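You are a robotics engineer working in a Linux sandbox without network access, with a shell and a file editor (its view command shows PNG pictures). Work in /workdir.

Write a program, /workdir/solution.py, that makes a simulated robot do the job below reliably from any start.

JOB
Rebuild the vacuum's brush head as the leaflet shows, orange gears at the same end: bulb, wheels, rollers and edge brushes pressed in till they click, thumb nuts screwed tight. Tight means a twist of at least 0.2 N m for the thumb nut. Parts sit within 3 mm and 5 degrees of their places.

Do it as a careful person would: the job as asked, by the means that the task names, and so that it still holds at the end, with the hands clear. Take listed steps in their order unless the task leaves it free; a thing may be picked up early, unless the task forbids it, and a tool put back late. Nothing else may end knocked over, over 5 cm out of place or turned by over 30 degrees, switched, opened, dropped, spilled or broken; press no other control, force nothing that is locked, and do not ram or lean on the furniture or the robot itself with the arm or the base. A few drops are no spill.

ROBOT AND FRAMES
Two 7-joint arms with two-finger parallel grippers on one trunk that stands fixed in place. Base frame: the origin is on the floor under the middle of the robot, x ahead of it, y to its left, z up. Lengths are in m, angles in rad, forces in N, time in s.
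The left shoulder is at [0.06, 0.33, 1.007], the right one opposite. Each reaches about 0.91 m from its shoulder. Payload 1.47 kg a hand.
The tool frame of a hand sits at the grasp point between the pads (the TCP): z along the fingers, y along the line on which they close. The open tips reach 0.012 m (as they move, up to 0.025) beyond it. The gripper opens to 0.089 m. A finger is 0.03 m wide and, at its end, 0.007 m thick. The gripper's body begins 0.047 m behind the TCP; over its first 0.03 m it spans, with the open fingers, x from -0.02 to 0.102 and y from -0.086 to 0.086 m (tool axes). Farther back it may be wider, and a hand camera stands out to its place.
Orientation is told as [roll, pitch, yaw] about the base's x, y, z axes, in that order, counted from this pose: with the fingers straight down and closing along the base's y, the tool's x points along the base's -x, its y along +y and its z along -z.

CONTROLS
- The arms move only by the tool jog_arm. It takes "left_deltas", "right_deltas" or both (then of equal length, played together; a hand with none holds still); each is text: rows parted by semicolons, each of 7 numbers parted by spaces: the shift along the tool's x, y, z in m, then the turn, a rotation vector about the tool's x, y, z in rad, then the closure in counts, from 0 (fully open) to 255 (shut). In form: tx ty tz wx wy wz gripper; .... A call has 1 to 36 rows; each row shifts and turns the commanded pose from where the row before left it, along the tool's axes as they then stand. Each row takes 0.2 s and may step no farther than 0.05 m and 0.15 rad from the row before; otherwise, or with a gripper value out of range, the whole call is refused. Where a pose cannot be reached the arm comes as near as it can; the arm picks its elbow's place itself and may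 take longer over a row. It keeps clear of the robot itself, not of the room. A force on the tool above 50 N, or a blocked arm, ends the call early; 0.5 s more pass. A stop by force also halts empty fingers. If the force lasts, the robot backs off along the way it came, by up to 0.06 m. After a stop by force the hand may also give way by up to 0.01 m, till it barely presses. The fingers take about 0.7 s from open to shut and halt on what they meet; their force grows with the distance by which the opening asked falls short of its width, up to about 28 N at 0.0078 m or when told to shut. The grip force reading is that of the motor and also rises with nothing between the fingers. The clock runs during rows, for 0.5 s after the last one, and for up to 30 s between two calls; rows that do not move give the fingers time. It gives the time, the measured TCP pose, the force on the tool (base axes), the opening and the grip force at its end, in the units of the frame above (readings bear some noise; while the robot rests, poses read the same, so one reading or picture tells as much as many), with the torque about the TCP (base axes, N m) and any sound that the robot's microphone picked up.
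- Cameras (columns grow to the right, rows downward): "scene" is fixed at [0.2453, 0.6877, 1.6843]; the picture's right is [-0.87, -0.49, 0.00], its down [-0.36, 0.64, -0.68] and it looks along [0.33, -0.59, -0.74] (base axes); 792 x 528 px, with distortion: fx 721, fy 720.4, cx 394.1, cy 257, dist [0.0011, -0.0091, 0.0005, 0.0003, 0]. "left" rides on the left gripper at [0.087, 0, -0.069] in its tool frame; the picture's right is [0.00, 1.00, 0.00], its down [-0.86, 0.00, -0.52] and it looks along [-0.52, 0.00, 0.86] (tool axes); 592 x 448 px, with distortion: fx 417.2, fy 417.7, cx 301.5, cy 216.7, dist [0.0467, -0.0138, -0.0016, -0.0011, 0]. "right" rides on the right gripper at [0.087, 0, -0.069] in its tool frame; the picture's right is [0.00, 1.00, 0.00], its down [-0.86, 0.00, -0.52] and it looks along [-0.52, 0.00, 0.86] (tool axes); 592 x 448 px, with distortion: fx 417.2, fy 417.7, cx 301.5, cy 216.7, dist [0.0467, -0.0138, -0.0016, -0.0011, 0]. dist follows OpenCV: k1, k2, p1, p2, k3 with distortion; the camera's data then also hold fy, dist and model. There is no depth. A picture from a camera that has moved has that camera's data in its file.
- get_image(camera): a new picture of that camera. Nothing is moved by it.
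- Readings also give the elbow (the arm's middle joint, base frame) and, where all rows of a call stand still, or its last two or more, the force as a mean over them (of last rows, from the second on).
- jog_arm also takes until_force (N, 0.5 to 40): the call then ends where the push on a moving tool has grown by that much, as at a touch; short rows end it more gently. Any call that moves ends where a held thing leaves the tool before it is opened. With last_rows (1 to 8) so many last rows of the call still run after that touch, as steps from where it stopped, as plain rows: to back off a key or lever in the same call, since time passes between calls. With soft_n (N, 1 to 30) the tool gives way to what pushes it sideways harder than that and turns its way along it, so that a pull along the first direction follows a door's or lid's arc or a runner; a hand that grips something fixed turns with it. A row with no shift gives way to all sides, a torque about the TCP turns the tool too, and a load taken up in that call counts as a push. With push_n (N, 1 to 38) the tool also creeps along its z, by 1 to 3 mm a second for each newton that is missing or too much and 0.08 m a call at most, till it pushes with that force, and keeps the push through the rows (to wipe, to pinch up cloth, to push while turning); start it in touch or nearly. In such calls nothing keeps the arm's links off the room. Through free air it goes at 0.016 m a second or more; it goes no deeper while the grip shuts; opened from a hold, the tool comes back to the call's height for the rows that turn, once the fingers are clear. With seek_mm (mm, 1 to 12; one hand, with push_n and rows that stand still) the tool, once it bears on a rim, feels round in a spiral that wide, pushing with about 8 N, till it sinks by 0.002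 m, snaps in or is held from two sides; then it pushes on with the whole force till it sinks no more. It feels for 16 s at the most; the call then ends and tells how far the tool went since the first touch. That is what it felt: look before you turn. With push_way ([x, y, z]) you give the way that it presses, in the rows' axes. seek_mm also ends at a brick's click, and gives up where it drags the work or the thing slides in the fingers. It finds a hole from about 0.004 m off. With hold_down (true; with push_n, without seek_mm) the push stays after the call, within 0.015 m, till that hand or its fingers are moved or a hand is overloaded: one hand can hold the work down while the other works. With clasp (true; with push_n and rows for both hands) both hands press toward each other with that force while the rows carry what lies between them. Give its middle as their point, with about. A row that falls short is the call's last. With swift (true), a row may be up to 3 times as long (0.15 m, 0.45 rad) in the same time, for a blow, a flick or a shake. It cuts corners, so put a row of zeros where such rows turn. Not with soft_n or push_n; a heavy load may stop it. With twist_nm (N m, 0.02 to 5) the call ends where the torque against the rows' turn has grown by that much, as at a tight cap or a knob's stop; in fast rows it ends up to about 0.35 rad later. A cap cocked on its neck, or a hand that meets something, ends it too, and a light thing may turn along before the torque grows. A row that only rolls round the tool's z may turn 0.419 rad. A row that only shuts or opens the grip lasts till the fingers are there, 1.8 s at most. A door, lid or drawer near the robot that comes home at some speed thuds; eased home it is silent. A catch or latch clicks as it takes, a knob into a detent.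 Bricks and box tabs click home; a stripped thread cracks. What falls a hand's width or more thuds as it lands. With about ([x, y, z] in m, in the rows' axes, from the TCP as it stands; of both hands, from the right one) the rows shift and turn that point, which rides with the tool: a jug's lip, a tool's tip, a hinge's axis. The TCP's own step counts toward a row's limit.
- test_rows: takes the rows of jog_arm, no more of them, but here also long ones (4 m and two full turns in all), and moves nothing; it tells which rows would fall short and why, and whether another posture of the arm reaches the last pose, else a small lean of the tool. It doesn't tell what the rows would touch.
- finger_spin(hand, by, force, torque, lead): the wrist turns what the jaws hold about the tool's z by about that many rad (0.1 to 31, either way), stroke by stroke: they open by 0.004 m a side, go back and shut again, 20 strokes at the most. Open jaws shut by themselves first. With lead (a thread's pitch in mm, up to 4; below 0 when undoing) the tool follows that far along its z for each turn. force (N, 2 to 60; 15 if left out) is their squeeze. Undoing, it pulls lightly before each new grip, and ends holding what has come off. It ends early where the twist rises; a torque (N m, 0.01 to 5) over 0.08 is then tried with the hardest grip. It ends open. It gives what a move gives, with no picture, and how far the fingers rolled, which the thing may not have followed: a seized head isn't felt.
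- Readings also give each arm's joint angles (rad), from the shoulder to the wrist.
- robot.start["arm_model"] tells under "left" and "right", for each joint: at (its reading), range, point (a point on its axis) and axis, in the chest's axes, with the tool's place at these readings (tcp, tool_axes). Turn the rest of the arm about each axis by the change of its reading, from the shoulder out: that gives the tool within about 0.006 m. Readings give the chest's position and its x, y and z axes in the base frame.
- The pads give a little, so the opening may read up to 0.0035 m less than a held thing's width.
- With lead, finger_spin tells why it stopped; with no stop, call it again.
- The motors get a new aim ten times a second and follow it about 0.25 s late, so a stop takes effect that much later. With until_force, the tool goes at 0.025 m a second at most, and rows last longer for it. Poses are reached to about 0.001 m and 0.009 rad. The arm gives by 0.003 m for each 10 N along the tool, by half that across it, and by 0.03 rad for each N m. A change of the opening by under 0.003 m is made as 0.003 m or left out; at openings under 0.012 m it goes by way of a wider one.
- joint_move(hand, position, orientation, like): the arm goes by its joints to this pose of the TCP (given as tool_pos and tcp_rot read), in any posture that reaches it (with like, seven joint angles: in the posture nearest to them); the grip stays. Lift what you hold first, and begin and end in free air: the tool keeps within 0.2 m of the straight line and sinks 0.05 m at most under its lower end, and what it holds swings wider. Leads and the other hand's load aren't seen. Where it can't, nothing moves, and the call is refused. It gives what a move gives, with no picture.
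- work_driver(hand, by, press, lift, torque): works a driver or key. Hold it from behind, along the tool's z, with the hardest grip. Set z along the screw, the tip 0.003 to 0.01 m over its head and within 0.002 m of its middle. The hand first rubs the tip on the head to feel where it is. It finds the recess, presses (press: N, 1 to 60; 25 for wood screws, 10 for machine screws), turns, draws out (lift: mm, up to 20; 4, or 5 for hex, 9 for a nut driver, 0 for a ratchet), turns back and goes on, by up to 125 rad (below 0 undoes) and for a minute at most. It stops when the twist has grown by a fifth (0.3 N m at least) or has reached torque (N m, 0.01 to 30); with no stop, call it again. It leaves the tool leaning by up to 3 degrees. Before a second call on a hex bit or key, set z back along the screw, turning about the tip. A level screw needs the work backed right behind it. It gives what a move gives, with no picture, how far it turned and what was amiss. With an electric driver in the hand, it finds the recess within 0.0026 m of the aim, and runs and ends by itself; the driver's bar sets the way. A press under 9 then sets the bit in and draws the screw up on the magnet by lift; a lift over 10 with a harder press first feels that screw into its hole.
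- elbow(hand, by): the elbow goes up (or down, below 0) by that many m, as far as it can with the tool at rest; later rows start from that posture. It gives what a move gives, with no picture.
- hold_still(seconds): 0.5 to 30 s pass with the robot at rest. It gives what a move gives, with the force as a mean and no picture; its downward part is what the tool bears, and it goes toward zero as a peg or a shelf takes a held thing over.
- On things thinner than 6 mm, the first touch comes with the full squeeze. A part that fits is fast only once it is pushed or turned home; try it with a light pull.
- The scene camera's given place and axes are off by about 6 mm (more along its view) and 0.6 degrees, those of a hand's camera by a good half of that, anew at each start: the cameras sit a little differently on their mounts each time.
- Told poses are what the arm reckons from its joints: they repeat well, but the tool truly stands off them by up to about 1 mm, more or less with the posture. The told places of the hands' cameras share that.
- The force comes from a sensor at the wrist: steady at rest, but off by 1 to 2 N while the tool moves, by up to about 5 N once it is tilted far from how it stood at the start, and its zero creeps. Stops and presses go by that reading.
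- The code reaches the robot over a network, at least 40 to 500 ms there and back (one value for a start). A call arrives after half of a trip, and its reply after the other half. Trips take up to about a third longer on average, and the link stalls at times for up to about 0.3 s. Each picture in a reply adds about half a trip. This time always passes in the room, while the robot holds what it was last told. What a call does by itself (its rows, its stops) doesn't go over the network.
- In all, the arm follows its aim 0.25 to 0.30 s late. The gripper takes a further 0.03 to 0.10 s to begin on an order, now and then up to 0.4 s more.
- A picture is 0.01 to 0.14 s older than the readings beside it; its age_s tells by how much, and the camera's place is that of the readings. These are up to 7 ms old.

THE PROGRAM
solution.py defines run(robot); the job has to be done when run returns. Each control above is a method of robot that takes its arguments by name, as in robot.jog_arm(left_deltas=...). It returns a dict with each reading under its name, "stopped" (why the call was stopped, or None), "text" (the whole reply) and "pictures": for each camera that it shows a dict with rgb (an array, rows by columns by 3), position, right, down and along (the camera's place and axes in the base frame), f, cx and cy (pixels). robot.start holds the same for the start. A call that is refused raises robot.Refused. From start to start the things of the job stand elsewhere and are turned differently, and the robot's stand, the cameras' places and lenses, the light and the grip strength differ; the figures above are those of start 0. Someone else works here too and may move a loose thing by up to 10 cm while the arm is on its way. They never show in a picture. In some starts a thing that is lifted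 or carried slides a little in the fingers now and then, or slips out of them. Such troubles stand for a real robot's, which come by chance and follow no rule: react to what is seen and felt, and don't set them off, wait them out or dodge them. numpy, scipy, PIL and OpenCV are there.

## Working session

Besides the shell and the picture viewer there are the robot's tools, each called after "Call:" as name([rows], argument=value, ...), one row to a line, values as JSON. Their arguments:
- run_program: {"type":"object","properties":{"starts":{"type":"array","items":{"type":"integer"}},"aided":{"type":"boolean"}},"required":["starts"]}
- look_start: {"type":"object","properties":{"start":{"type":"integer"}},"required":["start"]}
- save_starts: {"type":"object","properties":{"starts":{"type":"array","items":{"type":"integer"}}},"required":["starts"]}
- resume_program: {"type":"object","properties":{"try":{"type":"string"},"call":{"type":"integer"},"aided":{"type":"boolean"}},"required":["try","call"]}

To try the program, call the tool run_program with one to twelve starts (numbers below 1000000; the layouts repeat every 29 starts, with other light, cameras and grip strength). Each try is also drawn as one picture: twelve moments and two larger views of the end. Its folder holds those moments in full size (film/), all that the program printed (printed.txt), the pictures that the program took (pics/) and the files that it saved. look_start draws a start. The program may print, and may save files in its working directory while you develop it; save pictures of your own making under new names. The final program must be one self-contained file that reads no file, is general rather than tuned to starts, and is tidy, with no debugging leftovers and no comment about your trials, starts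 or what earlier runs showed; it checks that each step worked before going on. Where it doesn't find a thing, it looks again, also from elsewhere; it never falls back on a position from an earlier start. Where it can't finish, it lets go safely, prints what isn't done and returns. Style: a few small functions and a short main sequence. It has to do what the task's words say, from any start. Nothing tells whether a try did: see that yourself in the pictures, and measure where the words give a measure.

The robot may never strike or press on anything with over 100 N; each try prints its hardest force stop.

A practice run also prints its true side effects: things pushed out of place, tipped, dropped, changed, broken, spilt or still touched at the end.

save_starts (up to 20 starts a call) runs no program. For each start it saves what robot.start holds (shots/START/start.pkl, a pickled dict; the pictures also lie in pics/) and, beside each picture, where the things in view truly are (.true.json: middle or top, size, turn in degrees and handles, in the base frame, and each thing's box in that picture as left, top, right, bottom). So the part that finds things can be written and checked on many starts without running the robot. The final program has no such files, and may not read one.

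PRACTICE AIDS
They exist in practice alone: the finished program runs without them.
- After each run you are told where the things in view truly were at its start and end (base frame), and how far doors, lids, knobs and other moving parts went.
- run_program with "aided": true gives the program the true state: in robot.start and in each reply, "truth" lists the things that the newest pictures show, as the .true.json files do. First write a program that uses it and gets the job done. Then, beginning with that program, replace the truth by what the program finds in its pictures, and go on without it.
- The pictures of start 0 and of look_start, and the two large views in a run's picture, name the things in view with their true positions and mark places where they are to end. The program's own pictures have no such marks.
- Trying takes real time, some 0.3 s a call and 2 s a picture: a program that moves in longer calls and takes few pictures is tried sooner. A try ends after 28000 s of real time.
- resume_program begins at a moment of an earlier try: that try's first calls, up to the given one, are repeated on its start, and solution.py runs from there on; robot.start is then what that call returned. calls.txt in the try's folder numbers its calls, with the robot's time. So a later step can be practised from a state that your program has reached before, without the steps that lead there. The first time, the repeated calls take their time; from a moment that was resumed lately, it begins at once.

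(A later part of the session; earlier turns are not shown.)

```bash
cd /workdir; cat src/e_bench.py src/f_drag.py
```

```text
# ---------------------------------------------------------------- finding things

def levelled(pose):
    """A pose set flat on the table."""
    return shift(*pose[:2, 3], TABLE) @ turn(z=yaw_of(pose))


def ground_of(frame):
    """The shell, tray or loose thing that a frame rides on."""
    while frame.base.base is not None:
        frame = frame.base
    return frame


def viewpoint(target, distance, yaw, lean=(0, 0)):
    """The hand pose from which the camera has the target in the free part of its picture."""
    pose = hand_pose([0, 0, 0], yaw, lean)
    return shift(*target - carry(pose @ MOUNT, unit(np.array([0, -0.1, 1])) * distance)) @ pose


def attitudes(part, step):
    """The ways, about a step apart, in which a part may lean or lie, save those in which it would stand tall.

    The plate is too wide to turn over as it falls.
    """
    alike, kept = part.alike[:, :3, :3], []
    for roll, pitch in itertools.product(np.arange(0, 2 * np.pi, step), np.linspace(-np.pi / 2, np.pi / 2, 2 * int(np.pi / 2 / step) + 3)):
        pose = turn(y=pitch) @ turn(x=roll)
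        up = pose[2, :3]
        possible = np.ptp(part.shape.skin @ up) < 0.095 and (up[2] > 0 or part.name != "sole plate")
        if possible and all((alike @ up @ other[2, :3]).max() < np.cos(0.7 * step) for other in kept):
            kept.append(pose)
    return kept


class Bench:
    """The arms, and what is known of the things on the table."""

    def __init__(self, robot):
        self.arms = Arm(robot, "left"), Arm(robot, "right")
        self.table = Frame(local=shift(z=TABLE))
        self.shell = Thing("shell", SHELL, self.table)
        self.trays = Thing("drive tray", DRIVE_TRAY, self.table), Thing("sole tray", SOLE_TRAY, self.table)
        self.parts = parts_in_order(self.shell, *self.trays)
        self.plate = next(part for part in self.parts if part.name == "sole plate")
        self.known, self.edge = [], None

    def fixtures(self, thing):
        """A thing with the parts that are held fast on it."""
        fast = [part for part in self.parts if not part.loose and thing in (part.base, part.base.base) and part is not thing]
        return [thing] + [each for part in fast for each in self.fixtures(part)]

    def others(self, thing):
        return [other for other in self.known if not other.rides_on(thing)]

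    def free_arms(self):
        return [arm for arm in self.arms if not any(part.base is arm for part in self.parts)]

    def take_turn(self, arm):
        """Get the other arm out of the way of this one."""
        for other in self.arms:
            if other is not arm:
                other.park()

    def floor_at(self, part):
        """What a loose part would lie on where it is, and how far above that one's origin."""
        floors = [(tray, 0.0123 if part is self.plate else 0.004) for tray in self.trays] + [(self.shell, 0.0042), (self.plate, 0.003)]
        return [(self.table, 0), *[(base, height) for base, height in floors if base is not part and base in self.known
                                   and (np.abs(inv(base.pose) @ part.pose)[:2, 3] < base.shape.high[:2]).all()]][-1]

    def bed(self, thing, eye):
        """Move a loose part along the line of sight from that pose, till it lies on what is under it."""
        for _ in range(3 * thing.loose):
            base, height = self.floor_at(thing)
            sight = (thing.pose - eye)[:3, 3]
            over = carry(inv(base.pose) @ thing.pose, thing.shape.skin)[:, 2].min() - height
            thing.put(shift(*sight * -over / sight[2]) @ thing.pose, base)

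    def vacant(self, points):
        """Which of the points lie outside all known parts."""
        free = np.ones(len(points), bool)
        for part in set(self.parts) & set(self.known):
            local = carry(inv(part.pose), points)
            near = part.shape.near(local, 0.003)
            free[near] &= part.shape.distance(local[near]) > 0.003
        return free

    def has_room(self, thing):
        """Whether a part, where it is thought to be, stays out of the other parts."""
        parts = [other for other in self.others(thing) if other in self.parts and not thing.rides_on(other)]
        return thing not in self.parts or (gap(thing.shape, thing.pose, parts, -0.004) > -0.004 and all(
            other.shape.distance(carry(inv(other.pose), [thing.pose[:3, 3]])) > 0.001 for other in parts))

    def match(self, view, thing, starts, span, sweep):
        """Put a thing where it best fits a picture, near one of these poses; tell the support."""
        shown, results = self.fixtures(thing), [(0, thing.pose, thing.base)]
        scene, cell = list({*self.known, *shown}), np.clip(min(span, thing.shape.radius) / 25, 0.0015, 0.006)
        for start in starts:
            thing.put(start, thing.base)
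            self.bed(thing, raised(start, 1))
            count = 3 if span < 0.03 else 5 if cell > 0.003 else 12
            for pose in [thing.pose] * (span < 0.03) + glide(view, thing, shown, span, sweep, cell, count):
                thing.put(pose, thing.base)
                self.bed(thing, view.camera)
                if span > 0.03 and self.has_room(thing):
                    thing.put(glide(view, thing, shown, 1.4 * cell, min(sweep, 0.06), 0.0015, 1)[0], thing.base)
                if self.has_room(thing):
                    fit([view], shown, scene, {thing: (3, 3, 0.4, 0.5, 0.5, 2) if thing in self.parts else (3, 3, 1, 0.15, 0.15, 2)})
                    results.append((support(view, shown, scene), thing.pose, thing.base))
        score, pose, base = best(results)
        thing.put(pose, base)
        return score

    def sees(self, view, thing, starts, span, sweep, least):
        """Whether a thing is matched with that much support; if not, its pose stays as it was."""
        before = thing.pose, thing.base
        if self.match(view, thing, starts, span, sweep) > least:
            thing.put(min((thing.pose @ same for same in thing.turns), key=lambda pose: apart(pose, before[0])[1]), thing.base)
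            return True
        thing.put(*before)
        return False

    def spot(self, view, thing, point, span):
        """Search a picture round a point for a thing, lying or standing in any turn."""
        rests = [shift(*point[:2], TABLE) @ rest for rest in thing.rests]
        return self.sees(view, thing, rests, span, 0 if thing.name == "thumb nut" else np.pi, thing.sure)

    def overview(self, arm, y):
        self.take_turn(arm)
        arm.travel(hand_pose([0.62, y, TABLE + 0.43], np.pi, (0, -0.58)), opening=0.089)
        return arm.look()

    def find(self, thing, views=()):
        """Search the whole table for a thing: in the given overviews, then in new ones."""
        last = thing.pose[1, 3]
        stands = sorted([(arm, arm.sign * y) for arm in self.free_arms() for y in (0.05, 0.25, 0.45)], key=lambda stand: abs(stand[1] - last))
        for view in itertools.chain(views, (self.overview(*stand) for stand in stands)):
            if self.spot(view, thing, (0.68, view.camera[1, 3]), 0.25):
                self.known = [other for other in self.known if other not in self.fixtures(thing)] + self.fixtures(thing)
                return
        raise Trouble(f"the {thing.name} is nowhere to be seen")

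    def follow(self, view, thing):
        """Correct the pose of the shell or a tray from a picture that should show it; tell whether it did."""
        return (self.sees(view, thing, [levelled(thing.pose)], 0.012, 0.06, 0.8 * thing.sure)
                or self.spot(view, thing, thing.pose[:2, 3], 0.13))

    def confirm(self, view, part):
        """Whether a picture shows a part about where it is thought to be; if so, its pose is corrected."""
        start, results = part.pose, []
        for pose in [start] + glide(view, part, [part], 0.012, 0.03, 0.0015, 3):
            part.put(pose, part.base)
            fit([view], [part], self.known, {part: (2, 2, 0.4, 0.5, 0.5, 2)})
            results.append((support(view, [part], self.known, strict=False) - 25 * apart(part.pose, start)[0], part.pose))
        score, pose = best(results)
        part.put(pose if score > 0.27 else start, part.base)
        return score > 0.27

    def locate(self, view, part):
        """Correct a resting part's pose from a picture that should show it."""
        ground, before = ground_of(part), part.pose
        if ground is not part:
            self.follow(view, ground)
        if self.spot(view, part, part.pose[:2, 3], 0.015) if part.loose else self.confirm(view, part):
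            return
        if ground is not part:
            self.find(ground)
        if apart(part.pose, before)[0] < 0.01:
            self.lose(part)
            raise Trouble(f"the {part.name} is not where it was")

    def lose(self, part):
        part.put(part.pose, self.table)
        part.loose = False
        self.known.remove(part)

    def try_pose(self, views, part, pose):
        """Fit a lost part to some views, beginning at that pose; gives the support and the fitted pose."""
        scene = self.known + [part]
        part.put(pose, self.table)
        for _ in range(2):
            fit(views, [part], scene, {part: (3, 3, 3, 6, 6, 6)})
        floor, height = self.floor_at(part)
        sunk = floor.pose[2, 3] + height - part.points[:, 2].min()
        score = np.mean(np.sort([support(view, [part], scene) for view in views])[-2:])
        if part.name == "brush roll":
            score *= 0.6 + 0.6 * max(view.shows_gear(part) for view in views)
        return score * (sunk < 0.005) * self.has_room(part), raised(part.pose, sunk * (sunk > -0.002))

    def close_in(self, views, part, pose, cell):
        """The likeliest pose of a part within a cell or so of this one, in place and in turn."""
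        near = [nudge(pose, 0.8 * cell / part.shape.radius * np.r_[0, 0, 0, way]) for way in itertools.product((0, -1, 1), repeat=3)]
        return search(views, part, [part], near, [1.3 * cell] * 3, cell / 2, 1)[0]

    def rummage(self, views, part, point, span):
        """Search some views round a point for a part that may lie anyhow; gives the best support and pose."""
        cell = np.clip(part.shape.radius / 9, 0.003, 0.012)
        step, results = 2 * cell / part.shape.radius, [(0, shift(*point))]
        for view in views:
            view.blot_out(self.known)
        poses = [pose for attitude in attitudes(part, step) for pose in swept(shift(*point) @ attitude, np.pi, step)[1:]]
        for pose in search(views, part, [part], poses, (span, span, min(span, 0.036)), cell, 16, self.vacant):
            for scale in 0.5 ** np.arange(1 + (cell > 0.005)):
                pose = self.close_in(views, part, pose, scale * cell)
            results.append(self.try_pose(views, part, pose))
        pose = best(results)[1]
        return best(results + [self.try_pose(views, part, pose @ at(x, yaw=yaw)) for x in (-11, -6, 0, 6, 11) for yaw in (0, 180)])

    def hunt(self, part):
        """Search for a lost part: first round where it was, then all over the table; at last a poorer likeness will do."""
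        last = part.pose[:2, 3].clip([self.edge + 0.06, -0.55], [0.78, 0.55])
        grid = itertools.product((self.edge + 0.09, 0.78), np.linspace(-0.55, 0.55, 6))
        points = [(*point, TABLE + 0.038) for point in sorted([last, *grid], key=lambda point: np.linalg.norm(point - last))]

        @functools.cache
        def look(point, distance, span):
            views = list(self.circle(self.arms[int(point[1] < 0)], point, distance))
            return self.rummage(views, part, point, span) if views else (0, None)

        for least, point in itertools.product((0.36, 0.24), points):
            score, pose = look(point, 0.3, 0.12)
            if score > 0.8 * least:
                score, pose = look(tuple(pose[:3, 3]), 0.16 + part.shape.radius, 0.012)
                if score > least:
                    part.put(max(pose @ part.alike, key=lambda pose: pose[2, 2] - abs(pose[2, 1])), self.table)
                    part.put(part.pose, self.floor_at(part)[0])
                    return self.known.append(part)
        raise Trouble(f"the {part.name} is nowhere to be seen")

    def front_edge(self, view):
        """Where the table ends towards the robot: the first sharp, straight change of tone in front of the trays."""
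        x, y, _ = view.camera[:3, 3]
        xs = np.arange(min(tray.pose[0, 3] for tray in self.trays) - 0.17, x - 0.25, -0.002)
        strips = [view.pixels([(x, y + aside, TABLE) for aside in np.linspace(-0.15, 0.15, 31)]) for x in xs]
        tones = sample(view.tones, np.array(strips))
        change = np.median(np.linalg.norm(tones[3:] - tones[:-3], axis=2), axis=1)
        return xs[(change > 0.6 * change.max()).argmax() + 2]

    def survey(self):
        """Find everything, and learn how the cameras sit."""
        for arm in self.arms:
            arm.settle(arm.home)
        left, right = [[self.overview(arm, arm.sign * y) for y in (0.33, 0.05)] for arm in self.arms]
        self.find(self.shell, [left[1], right[1]])
        for arm in self.arms[::-1]:
            if not self.calibrate(arm):
                self.find(self.shell)
                self.calibrate(arm)
        self.find(self.trays[0], left + right)
        self.find(self.trays[1], right + left)
        for part in self.parts:
            if part.loose:
                self.find(part, right)
        self.edge = np.mean([self.front_edge(view) for view in (left[1], right[1])])

    def circle(self, arm, point, distance, swings=(0, -1.3, 1.3), leans=(0, 0, 0)):
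        """Views of a point from several sides: the hand is turned by each swing, and leant outward at least that much."""
        self.take_turn(arm)
        bearing = arm.bearing(shift(*point))
        for swing, least in zip(swings, leans):
            poses = [viewpoint(point, distance, bearing + np.pi + swing, lean * np.array([np.sin(bearing), -np.cos(bearing)]))
                     for lean in np.arange(least, 1, 0.1)]
            for pose in itertools.islice(filter(arm.reaches, poses), 1):
                arm.travel(pose, opening=0.089)
                yield arm.look()

    def calibrate(self, arm):
        """Learn how the camera sits on the hand, from looks at the shell with the hand turned and leant."""
        shell = self.shell
        views = list(self.circle(arm, carry(shell.pose, [0, 0, 0.02]), 0.25, (-1.7, -0.85, 0, 0.85, 1.7), (0, 0.4, 0, 0.4, 0)))

        def matched(view):
            return self.match(view, shell, [levelled(shell.pose)], 0.018, 0.06)

        def merit(mount):
            arm.mount.local = mount
            return matched(views[1]) + matched(views[3])

        arm.mount.local = max((MOUNT @ at(z=out) for out in range(-12, 13, 4)), key=merit)
        for _ in range(2):
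            places = [shell.pose[:3, 3] for view in views if matched(view) is not None]
            errors = np.vstack([np.c_[np.eye(3), view.tool[:3, :3]] for view in views] + [10 * np.eye(6)[2]])
            place, offset = np.linalg.lstsq(errors, np.r_[np.concatenate(places), 10 * TABLE], rcond=None)[0].reshape(2, 3)
            arm.mount.local = shift(*-offset) @ arm.mount.local
            shell.put(levelled(shift(*place) @ turn(z=yaw_of(shell.pose))), self.table)
            fit(views, [shell], self.known, {shell: (5, 5, 0, 0, 0, 3), arm.mount: (5, 5, 5, 1, 1, 1)}, (5, 4, 3, 2.5, 2, 2, 2))
        return min(support(view, [shell], self.known) for view in views) > 0.47

    def clearance(self, pose, opening, things):
        """How near a hand in that pose comes to the table or to these things."""
        shape = hand_shape(round(opening / MM))
        height = carry(pose, shape.skin)[:, 2].min() - TABLE
        return height if height < 0 else min(gap(shape, pose, things), height)


# ---------------------------------------------------------------- sliding the shell and the trays within reach

FACING = -np.pi / 2          # the yaw at which the shell and the trays are worked on


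def hold_of(grip, flip=0, tilt=0):
    """The hand's pose in the frame of the part that it grips."""
    closing = (at(yaw=90), turn(), turn(x=np.pi / 2))[grip.axis] @ at(yaw=flip)
    return at(*grip.spot) @ closing @ turn(y=np.radians(tilt)) @ shift(z=grip.tips * MM + tip_reach(grip.width * MM)) @ DOWN


def handles(bench, thing):
    """Grasps on a thing's walls, in its own frame."""
    x, y = np.array([0.1385, 0.0935] if thing is bench.shell else thing.shape.high[:2] - 0.0015)
    tips = 0.03 if thing is bench.shell else 0.0055
    spots = [(s * x, along * y, 90) for s in (-1, 1) for along in (-0.72, -0.3, 0.2, 0.6)]
    spots += [(along * x, s * y, 0) for s in (-1, 1) for along in (-0.7, -0.35, 0, 0.35, 0.7)]
    grasps = [shift(x, y, tips + tip_reach(0)) @ at(yaw=yaw + flip) @ DOWN for x, y, yaw in spots for flip in (0, 180)]
    if bench.plate.base is thing is bench.shell:
        return [bench.plate.local @ hold_of(bench.plate.grips[0], flip) for flip in (0, 180)]
    return [grasp for grasp in grasps if thing.shape.distance(carry(grasp, [[0, 0, tip_reach(0) - 0.001]])) < 0]


def route(start, *goals):
    """Poses on the table in short steps from start through the goals."""
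    poses = [start]
    for goal in goals:
        last = poses[-1]
        way, angle = (goal - last)[:3, 3], wrap(yaw_of(goal) - yaw_of(last))
        count = int(max(np.linalg.norm(way) / 0.03, abs(angle) / 0.25)) + 1
        poses += [nudge(last, np.r_[way, 0, 0, angle] * k / count) for k in range(1, count + 1)]
    return poses


def best_pull(bench, thing, poses):
    """The arm and handle that take a thing farthest along these poses, and how many of them."""
    pulls = []
    for handle in handles(bench, thing):
        room = bench.clearance(thing.pose @ handle, 0.018, [other for other in bench.known if other is not thing])
        if room > 0.001 and bench.clearance(raised(thing.pose @ handle, 0.003), 0.018, [thing]) > 0.003:
            for arm in bench.free_arms():
                count = len(list(itertools.takewhile(lambda pose: arm.reaches(pose @ handle), poses)))
                if count > 1 and arm.reaches(raised(poses[0] @ handle, 0.11), raised(poses[count - 1] @ handle, 0.11)):
                    lever = abs(np.cross(poses[0][:3, :3] @ handle[:3, 3], unit((poses[count - 1] - poses[0])[:3, 3]))[2])
                    effort = lever + np.linalg.norm((poses[0] @ handle)[:3, 3] - arm.shoulder) + 0.02 * abs(arm.posture(poses[0] @ handle)[6])
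                    pulls.append((count - effort, arm, handle, count))
    if not pulls:
        raise Trouble(f"no hand can get hold of the {thing.name}")
    return best(pulls)[1:]


def slide(bench, thing, goal, via=None):
    """Slide the shell or a tray over the table to a pose, holding it by a wall, in as many pulls as it takes."""
    for _ in range(7):
        distance, angle = apart(thing.pose, goal)
        if distance < 0.012 and angle < 0.09:
            return
        start = levelled(thing.pose)
        poses = route(start, *([via(start)] if via else []), goal)
        arm, handle, count = best_pull(bench, thing, poses)
        bench.take_turn(arm)
        arm.travel(raised(start @ handle, 0.11), opening=0.06)
        if not bench.follow(arm.look(), thing):
            bench.find(thing)
        elif apart(thing.pose, start)[0] < 0.025:
            grasp = levelled(thing.pose) @ handle
            arm.move(raised(grasp, 0.06), raised(grasp, 0.035), opening=0.018)
            if arm.move(grasp, until_force=5):
                arm.move(opening=0)
                arm.move(*[pose @ handle for pose in poses[1:count]], pace=0.016)
                thing.put(arm.pose @ inv(handle), bench.table)
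                arm.move(opening=0.018)
            arm.travel(raised(arm.aim, 0.11))
            arm.move(opening=0.06)
            if not bench.follow(arm.look(), thing):
                bench.find(thing)
    raise Trouble(f"the {thing.name} would not slide into place")


def facing(x, y):
    return shift(x, y, TABLE) @ turn(z=FACING)


def bring_trays(bench, room):
    """Slide the trays within reach, and apart to make room for the shell."""
    (drive, sole), plate = bench.trays, bench.plate
    slide(bench, drive, facing(0.63, max(drive.pose[1, 3], 0.365 + room)))
    slide(bench, sole, facing(min(sole.pose[0, 3], 0.735 - plate.local[1, 3] * (plate.base is sole)), min(sole.pose[1, 3], -0.385 - room)))


def bring_shell(bench, inset, y):
    """Slide the shell to the table's front."""
    goal = facing(bench.edge + inset, y)

    def room_to_turn(start):
        if apart(start, goal)[1] < 0.5:
            return start
        return shift(min(start[0, 3], bench.edge + 0.14), np.clip(start[1, 3], -0.04, 0.04), TABLE) @ turn(z=yaw_of(start))

    slide(bench, bench.shell, goal, room_to_turn)
```

```bash
cd /workdir; sed -n 1,250p src/g_parts.py
```

```text
# ---------------------------------------------------------------- planning a part's move

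LOOK = 0.075                 # how far over a grasp or a seat the hand stops to look

SEAT_TILTS = 0, 10, -10, 20, -20, 30, 40, -30, -40
ANY_TILT = sorted(range(-180, 180, 10), key=abs)

# grasp is the hand's pose in the part's frame, placed the part's in the site's; the openings are to take it and to let it go.
Plan = namedtuple("Plan", "arm grip grasp source site placed openings")
Body = namedtuple("Body", "shape pose")


def in_air(site):
    return site.pose[2, 3] > HOVER


def hands_at(part, site, hold):
    """For each turn that leaves a part the same, how awkward a hold is at a site, and the hand's pose; the handiest first."""
    hands = [(site.pose @ same @ hold, same) for same in part.alike]
    return sorted([(1.2 * np.linalg.norm(lean_of(hand)) + 2 * abs(hand[2, 1]), hand, same) for hand, same in hands
                   if hand[2, 2] < (0.1 if in_air(site) else -0.4)], key=lambda option: option[0])


def best_stance(bench, arm, part, site, hold, width, obstacles=()):
    """The best way for a hand to hold a part at a site: its merit, the part's turn and the opening."""
    stances, outward = [], (site.pose - ground_of(site).pose)[:3, 3] * [1, 1, 0]
    bodies = [Body(part.shape, site.pose), *obstacles, *bench.others(part)]
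    for awkward, hand, same in hands_at(part, site, hold):
        if stances and best(stances)[0] > 0.3 - awkward:
            break
        if in_air(site) and hand[2, 2] > -0.9 and hand[:2, 2] @ [0.5, -arm.sign] < 0.4:       # each hand keeps to its own side
            continue
        for margin in 0.008, 0.004, 0.0025:
            room = bench.clearance(raised(hand, 0.002), width + 2 * margin, bodies)
            if room > 0.001:
                angles = arm.posture(hand)
                if angles is None or not arm.reaches(raised(hand, max(LOOK, HOVER - hand[2, 3]))):
                    break
                cramp = 200 * (0.004 - min(room, margin, 0.004)) - 10 * margin
                strain = 0.05 * abs(angles[6]) + max(0.9 - angles[3], 0) + 3 * max(0.6 - abs(angles[5]), 0)
                stances.append((-awkward - cramp - strain - 1.5 * outward @ hand[:3, 0], same, width + 2 * margin))
                if room > 0.0039:
                    break
    return best(stances)


def holds_between(part, source, site, grips, tilts):
    """The different holds that might serve at both ends of a move, each with the most merit that it can have; the best first."""
    seen, holds = np.zeros((0, 4, 4)), []
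    for grip, tilt, flip in itertools.product(grips, tilts, (0, 180)):
        hold = hold_of(grip, flip, tilt)
        if not (np.abs(seen - hold) < 0.001).all((1, 2)).any():
            seen, ends = np.r_[seen, part.alike @ hold], [hands_at(part, end, hold) for end in (source, site)]
            if all(ends):
                holds.append((-0.3 * (part.grips + [grip]).index(grip) - ends[0][0][0] - ends[1][0][0], grip, hold))
    return sorted(holds, key=lambda hold: -hold[0])


def plan_move(bench, part, source, sites, grips, tilts, arms, obstacles=()):
    """The best way to take a part from a source to one of the sites, if there is any."""
    chosen = -np.inf, None
    for (most, grip, hold), arm in itertools.product(holds_between(part, source, sites[0], grips, tilts) if sites else [], arms):
        if chosen[0] > most + 0.1:
            break
        take = best_stance(bench, arm, part, source, hold, grip.width * MM, obstacles)
        for site in sites if take else []:
            give = best_stance(bench, arm, part, site, hold, grip.width * MM)
            if give:
                merit = take[0] + give[0] - 0.3 * (part.grips + [grip]).index(grip)
                plan = Plan(arm, grip, take[1] @ hold, source, site, give[1] @ inv(take[1]), (take[2], give[2]))
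                if merit > chosen[0]:
                    if in_air(site) and not relay(bench, part, plan):
                        break
                    chosen = merit + 0.5 * (site is not part.seat), plan
    return chosen[1]


def spare_sites(bench, part, attitudes):
    """Free places on the table or a tray, a few for each arm, where a part may be set down in these attitudes."""
    clutter = KDTree(np.vstack([other.points[:, :2] for other in bench.others(part)]))
    ys = [tray.pose[1, 3] for tray in bench.trays]
    grid = np.array(list(itertools.product(np.arange(bench.edge + 0.045, 0.75, 0.01), np.arange(min(ys) - 0.1, max(ys) + 0.1, 0.01))))
    spots, sites = [], []
    for arm in bench.arms:
        far = np.linalg.norm(grid - arm.shoulder[:2], axis=1)
        merits = np.minimum(clutter.query(grid)[0], 0.06) - 0.05 * far - (far > 0.685)
        for spot in grid[np.argsort(-merits)[:(merits > -0.015).sum()]]:
            probe = Frame(local=shift(*spot, TABLE))
            if bench.floor_at(probe)[0] not in (bench.shell, bench.plate) and all(np.linalg.norm(spot - other) > 0.08 for other, *_ in spots):
                spots.append((spot, *bench.floor_at(probe)))
                if len(spots) % 2 == 0:
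                    break
    spots.sort(key=lambda spot: np.linalg.norm(spot[0] - part.pose[:2, 3]))
    for (spot, floor, height), attitude in itertools.product(spots, attitudes):
        pose = shift(*spot, floor.pose[2, 3] + height - carry(attitude, part.shape.skin)[:, 2].min()) @ attitude
        if clutter.query(carry(pose, part.shape.skin)[:, :2])[0].min() > 0.008:
            sites.append(Frame(floor, inv(floor.pose) @ pose, loose=attitude[2, 2] > 0.9))
    return sites


def relay(bench, part, first):
    """How the other hand takes a part that the first one holds out to it, and brings it to its seat."""
    source = Frame(bench.table, first.site.local @ first.placed)
    giver = Body(hand_shape(round(first.grip.width) + 4), source.pose @ first.grasp)
    takers = [arm for arm in bench.arms if arm is not first.arm]
    return plan_move(bench, part, source, [part.seat], part.grips, SEAT_TILTS[:5], takers, [giver])


def next_move(bench, part):
    """Take a part to its seat; or else upright to a free place or to the other hand; or else to lie on a free place."""
    source, yaws = Frame(part.base, part.local), [at(yaw=yaw) for yaw in (0, 45, -45, 90, -90, 135, -135, 180)]
    lying = turn(y=-np.pi / 2) if part.pose[2, 2] < -0.7 else turn(z=np.pi - np.arctan2(*part.pose[1::-1, 2])) @ attitude_of(part.pose)
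    meetings = [Frame(bench.table, shift(bench.edge + 0.05, 0, 0.19) @ yaw) for yaw in yaws]

    def onto(attitudes):
        return plan_move(bench, part, source, spare_sites(bench, part, attitudes), part.grips + part.odd_grips, ANY_TILT, bench.arms)

    return (plan_move(bench, part, source, [part.seat], part.grips, SEAT_TILTS, bench.arms)
            or (onto([yaw @ stand for yaw in yaws for stand in part.stands]) if part.stands
                else plan_move(bench, part, source, meetings, part.odd_grips, ANY_TILT, bench.arms))
            or onto([yaw @ lying for yaw in yaws[:3]]))


# ---------------------------------------------------------------- picking and placing

def vantage(grasp):
    return raised(backed(grasp, LOOK - 0.025), 0.025)


def tease_out(bench, part):
    """Drag a part towards more open floor, with the shut finger tips on top of it."""
    arm, points, others, drags = bench.arms[int(part.pose[1, 3] < 0)], part.points, bench.others(part), []
    clutter = np.vstack([other.points for other in others])
    clutter = KDTree(clutter[clutter[:, 2] > points[:, 2].min() + 0.003, :2])
    top = np.r_[part.pose[:2, 3], points[:, 2].max() + tip_reach(0)]
    for angle, yaw in itertools.product(np.arange(12) * np.pi / 6, np.arange(8) * np.pi / 4):
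        way, hand = 0.03 * np.array([np.cos(angle), np.sin(angle), 0]), hand_pose(top, yaw)
        room = sum(clutter.query((points + share * way)[:, :2])[0].clip(0, 0.02).mean() for share in (0.5, 1))
        drags.append((room + min(bench.clearance(pose, 0, others) for pose in (hand, shift(*way) @ hand)) - 0.1 * way[0], hand, way))
    for _, hand, way in sorted(drags, key=lambda drag: -drag[0]):
        if arm.reaches(raised(hand, LOOK), hand, shift(*way) @ hand):
            bench.take_turn(arm)
            arm.travel(raised(hand, 0.01), opening=0)
            arm.move(raised(hand, -0.025), until_force=3)
            arm.push(4, *arm.between(arm.pose, shift(*way) @ arm.pose, 0.003))
            arm.rise(0.03, pace=0.01)
            break
    bench.lose(part)


def approach(bench, part):
    """Plan a part's move and bring the hand over it, till a picture from there shows it where it was expected."""
    for _ in range(5):
        plan, expected = next_move(bench, part), part.pose
        if not plan:
            tease_out(bench, part)
            raise Trouble(f"no hand can grip the {part.name} where it lies")
        bench.take_turn(plan.arm)
        plan.arm.travel(vantage(expected @ plan.grasp), opening=0.06)
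        bench.locate(plan.arm.look(), part)
        if (apart(part.pose, expected) < [0.006, 0.15]).all() and apart(plan.arm.pose, vantage(expected @ plan.grasp))[0] < 0.01:
            return plan
    raise Trouble(f"the {part.name} is never where it was last seen")


def take_hold(part, plan):
    """Shut the fingers on a part; tell whether they have it."""
    arm, grasp, ideal = plan.arm, part.pose @ plan.grasp, inv(plan.grasp)
    arm.move(backed(grasp, 0.035), opening=plan.openings[0])
    if arm.move(grasp, until_force=5) or apart(arm.pose, grasp)[0] < 0.003:
        arm.move(opening=0)
        if arm.holds(plan.grip.width * MM):
            part.plan, part.base, part.local = plan, arm, shift(*(inv(arm.pose) @ part.pose - ideal)[:3, 3] * [1, 0, 1]) @ ideal
            return True
        arm.move(opening=plan.openings[0])
    arm.move(backed(arm.pose, 0.035), pace=0.006)
    return False


def pick(bench, part):
    if not take_hold(part, approach(bench, part)):
        bench.lose(part)
        raise Trouble(f"the fingers did not get hold of the {part.name}")
    part.base.rise(0.025, pace=0.006)
    feel(part)


def feel(part):
    if not part.base.holds(part.plan.grip.width * MM):
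        raise Trouble(f"the {part.name} slipped out of the fingers")


def held_pose(part, lift=0):
    """Where the hand has to be for the part in it to be that far over its site."""
    return raised(part.plan.site.pose @ part.plan.placed @ inv(part.local), lift)


def height_of(part):
    return (part.pose - part.plan.site.pose)[2, 3]


def hand_over(bench, part):
    """Hold a part out upright, for the other hand to take it from above."""
    first, giver = part.plan, part.base
    second = relay(bench, part, first)
    if not second:
        return lay_aside(bench, part)
    bench.take_turn(giver)
    giver.rise(max(HOVER + 0.05 - giver.pose[2, 3], 0), pace=0.03)
    giver.settle(second.source.pose @ first.grasp)
    second.arm.travel(vantage(part.pose @ second.grasp), opening=second.openings[0])
    giver.move()
    feel(part)
    if not take_hold(part, second):
        raise Trouble(f"the other hand did not get hold of the {part.name}")
    giver.move(opening=first.openings[1])
    giver.move(backed(giver.aim, 0.06), pace=0.01)


def line_up(bench, part):
    """Bring a held part just over its site, by sight."""
    arm, site, ground = part.base, part.plan.site, ground_of(part.plan.site)
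    for _ in range(4):
        over = held_pose(part, LOOK)
        if not arm.reaches(over):
            raise Trouble(f"the place for the {part.name} is out of reach")
        bench.take_turn(arm)
        arm.travel(over)
        feel(part)
        if ground is not site and not bench.follow(arm.look(), ground):
            bench.find(ground)
        elif apart(over, held_pose(part, LOOK))[0] < 0.015:
            break
    entry = next(lift for lift in np.arange(0, 1, 0.002) if gap(part.shape, raised(site.pose, lift), bench.others(part), 0.003) > 0.003)
    arm.move(held_pose(part, entry + 0.004), until_force=6)
    if ground is not site:
        fit([arm.look()], bench.fixtures(ground), bench.known, {ground: (1, 1, 0.3, 0.1, 0.1, 0.4)})
    arm.move(held_pose(part, entry), until_force=6)


def lower(part):
    """Lower a held part straight down till it bears; tell how far over its site it stays."""
    part.base.move(raised(part.base.aim, -height_of(part) - 0.005), pace=0.002, until_force=4)
    feel(part)
    return height_of(part)


def rub(part, reach):
```

```bash
cd /workdir; sed -n 250,480p src/g_parts.py
```

```text
def rub(part, reach):
    """Rub a held part lightly round on what it bears on, so that it drops into an opening nearby."""
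    start, swing = part.base.pose, 0.7 * reach / max(part.shape.radius, 0.05)
    part.base.push(4, *[nudge(start, size * np.array([reach * np.cos(0.8 * k), reach * np.sin(0.8 * k), 0, 0, 0, swing * np.sin(0.5 * k)]))
                        for k, size in enumerate(np.r_[np.linspace(0.4, 1, 23), 0])])
    part.base.ease()


def insert(bench, part):
    """Get a held part down into its seat, and tell whether it went; if not, lift it off again."""
    arm, clicks = part.base, part.base.clicks
    bottom = 0.0055 * (part.name == "thumb nut")
    line_up(bench, part)
    for reach, tolerance in (0, 0.003), (0.002, 0.003), (0.003, 0.003), (0.004, 0.0045 if part.clicks or bottom else 0.003):
        if reach:
            rub(part, reach)
        if lower(part) < bottom + tolerance or arm.clicks > clicks:
            return True
    arm.rise(0.03, pace=0.005)
    return False


def let_go(part):
    plan = part.plan
    part.put(plan.site.pose @ plan.placed, plan.site.base)
    part.loose = plan.site.loose
    plan.arm.move(opening=plan.openings[1])
    plan.arm.move(backed(plan.arm.pose, 0.026), pace=0.005)


def set_down(bench, part):
    """Put a held part on a spare site; unless it stands there, it has to be found anew."""
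    line_up(bench, part)
    lower(part)
    let_go(part)
    if not part.loose:
        bench.lose(part)


def divert(bench, part):
    """Make a free place the site of a held part; tell whether there is one."""
    arm, hold = part.base, inv(part.local)
    upright = turn(*-lean_of(arm.pose)) @ attitude_of(part.pose)
    for site in spare_sites(bench, part, [at(yaw=yaw) @ upright for yaw in (0, 45, -45, 90, -90)]):
        if arm.reaches(site.pose @ hold, raised(site.pose @ hold, 0.11)) and bench.clearance(site.pose @ hold, 0.06, bench.others(part)) > 0:
            site.loose = False
            part.plan = part.plan._replace(site=site, placed=np.eye(4), openings=[part.plan.grip.width * MM + 0.016] * 2)
            return True
    return False


def lay_aside(bench, part):
    """Set a held part down on a free place, to be found and taken anew."""
    if divert(bench, part):
        set_down(bench, part)


def gauge(bench, part):
    """Touch a free place with a held part, to learn how far it has slid down in the fingers."""
    plan = part.plan
    if divert(bench, part):
        line_up(bench, part)
        part.put(raised(part.pose, -lower(part)), plan.arm)
        plan.arm.rise(0.02, pace=0.01)
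        part.plan = plan


# ---------------------------------------------------------------- making parts fast

def press(part):
    """Press on a part with the shut fingers, harder and harder, till it clicks."""
    arm, clicks = part.plan.arm, part.plan.arm.clicks
    over = raised(part.pose @ part.plan.grasp, 0.026)
    arm.move(over, opening=0)
    arm.move(raised(over, -0.03), pace=0.003, until_force=4)
    for newtons in 15, 24, 32, 38, 42, 45, 47, 48, 48:
        if newtons <= 38:
            arm.push(newtons, shift(*(over - arm.pose)[:2, 3], 0) @ arm.pose, soft_n=1)
        else:
            arm.rise(min(np.linalg.norm(arm.read("wrist_force")) - newtons, 0) / 1800, pace=0.001)
        if arm.clicks > clicks:
            break
    arm.ease()
    arm.move(raised(over, 0.01), pace=0.01)


def screw(arm):
    """Run a nut down its stud; tell whether it came tight. One that binds in the first turns is undone again."""
    rolled = 0
    for _ in range(5):
        arm.note(arm.robot.finger_spin(hand=arm.side, by=31, force=25, torque=0.3, lead=1.0))
        rolled += arm.reply.get("fingers rolled", 0)
        if arm.reply["stopped"]:
            break
    tight = "torque asked" in (arm.reply["stopped"] or "")
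    if tight and rolled < 20:
        arm.note(arm.robot.finger_spin(hand=arm.side, by=-31, force=40, lead=-1.0))
    arm.aim = arm.pose
    return tight and rolled >= 20


def seat_views(bench, part):
    """Views of a part's seat from several sides, with the shell's pose corrected by them."""
    shell = bench.shell
    for _ in range(3):
        expected = shell.pose
        views = list(bench.circle(part.plan.arm, part.seat.pose[:3, 3], 0.17 + part.shape.radius))
        if not (views and bench.follow(views[-1], shell)):
            bench.find(shell)
        elif apart(shell.pose, expected)[0] < 0.015:
            fit(views, bench.fixtures(shell), bench.known, {shell: (1, 1, 0.3, 0.1, 0.1, 0.4)})
            return views
    raise Trouble("the shell is never where it was last seen")


def inspect(bench, part, tolerance):
    """Make sure that no point of a part stands out of its seated place by more than that."""
    views, seated = seat_views(bench, part), part.seat.local @ part.plan.placed
    pose = part.seat.base.pose @ seated

    def sits():
        return part.shape.distance(carry(inv(part.seat.pose), part.points)).max() < tolerance

    bench.lose(part)
    score, pose = best([bench.try_pose(views, part, start) for start in (pose, bench.close_in(views, part, pose, 0.004))])
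    part.put(pose, bench.table)
    if score > 0.25 and sits():
        bench.known.append(part)
    else:
        bench.hunt(part)
    if not sits():
        raise Trouble(f"the {part.name} does not sit in its seat")
    part.base, part.local = part.seat.base, seated


def fasten(bench, part):
    """Put a held part into its seat and press or screw it home; tell whether it is as fast as it should be."""
    arm, clicks, nut = part.base, part.base.clicks, part.name == "thumb nut"
    if not insert(bench, part):
        gauge(bench, part)
        if not insert(bench, part):
            lay_aside(bench, part)
            raise Trouble(f"the {part.name} would not go into its seat")
    tight = nut and screw(arm)
    let_go(part)
    for _ in range(3 * part.clicks):
        if arm.clicks == clicks:
            inspect(bench, part, 0.006)
            press(part)
    if tight or arm.clicks > clicks:
        return True
    inspect(bench, part, 0.004)
    return not (nut or part.clicks)


# ---------------------------------------------------------------- the job

def arrange(bench, part):
    """Slide the trays and the shell to where one arm reaches both this part and its seat, leaving room round a stray part."""
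    inset, y = (0.095, 0.06) if part in bench.parts[:bench.parts.index(bench.plate)] else (0.083, -0.07)
    stray = part.base is bench.table and not part.loose and part.pose[0, 3] < bench.edge + 0.24
    if stray:
        low, high = part.points[:, 1].min() - 0.19, part.points[:, 1].max() + 0.19
        y = np.clip(min(y, low) if part.pose[1, 3] > bench.shell.pose[1, 3] else max(y, high), -0.07, 0.07)
    before = [thing.pose for thing in (bench.shell, *bench.trays)]
    bring_trays(bench, 0.035 * stray)
    bring_shell(bench, inset, y)
    slid = any(apart(thing.pose, pose)[0] > 0.005 for thing, pose in zip((bench.shell, *bench.trays), before))
    if slid and part.plan and part.base not in bench.arms:       # out of its holder, it may have toppled or rolled
        bench.lose(part)
        bench.hunt(part)


def regroup(bench, part):
    """After a mishap, note whether the part is still held, and lift the hands clear."""
    if part.base in bench.arms and not part.base.holds(part.plan.grip.width * MM):
        bench.lose(part)
    for arm in bench.arms:
        if arm.closure == 255 and part.base is not arm:
            arm.move(opening=min(arm.read("gripper_width") + 0.008, 0.089))
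        if arm.pose[2, 3] < HOVER - 0.01:
            arm.rise(0.03, pace=0.006)
            arm.rise(max(HOVER - arm.pose[2, 3], 0))


def install(bench, part):
    """Take a part to its seat and tell whether it is fast there; after a mishap, go on from where things then are."""
    for _ in range(14):
        if part not in bench.known:
            bench.hunt(part)
        try:
            arrange(bench, part)
            if part.base not in bench.arms:
                pick(bench, part)
            if part.plan.site is part.seat:
                return fasten(bench, part)
            (hand_over if in_air(part.plan.site) else set_down)(bench, part)
        except Trouble as trouble:
            print(f"Mishap: {trouble}.")
            regroup(bench, part)
    if part.base in bench.arms:
        lay_aside(bench, part)
    raise Trouble(f"the {part.name} could not be fitted")


def put_trays_back(bench, places):
    """Slide the shell to the middle between the trays' own places, and the trays onto those."""
    inner_edges = [carry(place, tray.shape.skin)[:, 1] for tray, place in zip(bench.trays, places)]
    bring_shell(bench, 0.13, (inner_edges[0].min() + inner_edges[1].max()) / 2)
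    for tray, place in zip(bench.trays, places):
        slide(bench, tray, place)


def run(robot):
    bench = Bench(robot)
    todo = {part: f"make the {part.name} fast in its seat" for part in bench.parts} | {bench.trays: "put the trays back"}
    try:
        bench.survey()
        places = [levelled(tray.pose) for tray in bench.trays]
        for part in bench.parts:
            if install(bench, part):
                del todo[part]
        put_trays_back(bench, places)
        del todo[bench.trays]
    except (Trouble, robot.Refused) as trouble:
        print(f"Stopped: {trouble}.")
    for arm in bench.arms:
        arm.rise(max(HOVER + 0.05 - arm.pose[2, 3], 0))
    print(f"Not done: {', '.join(todo.values())}." if todo else "The brush head is rebuilt.")
```

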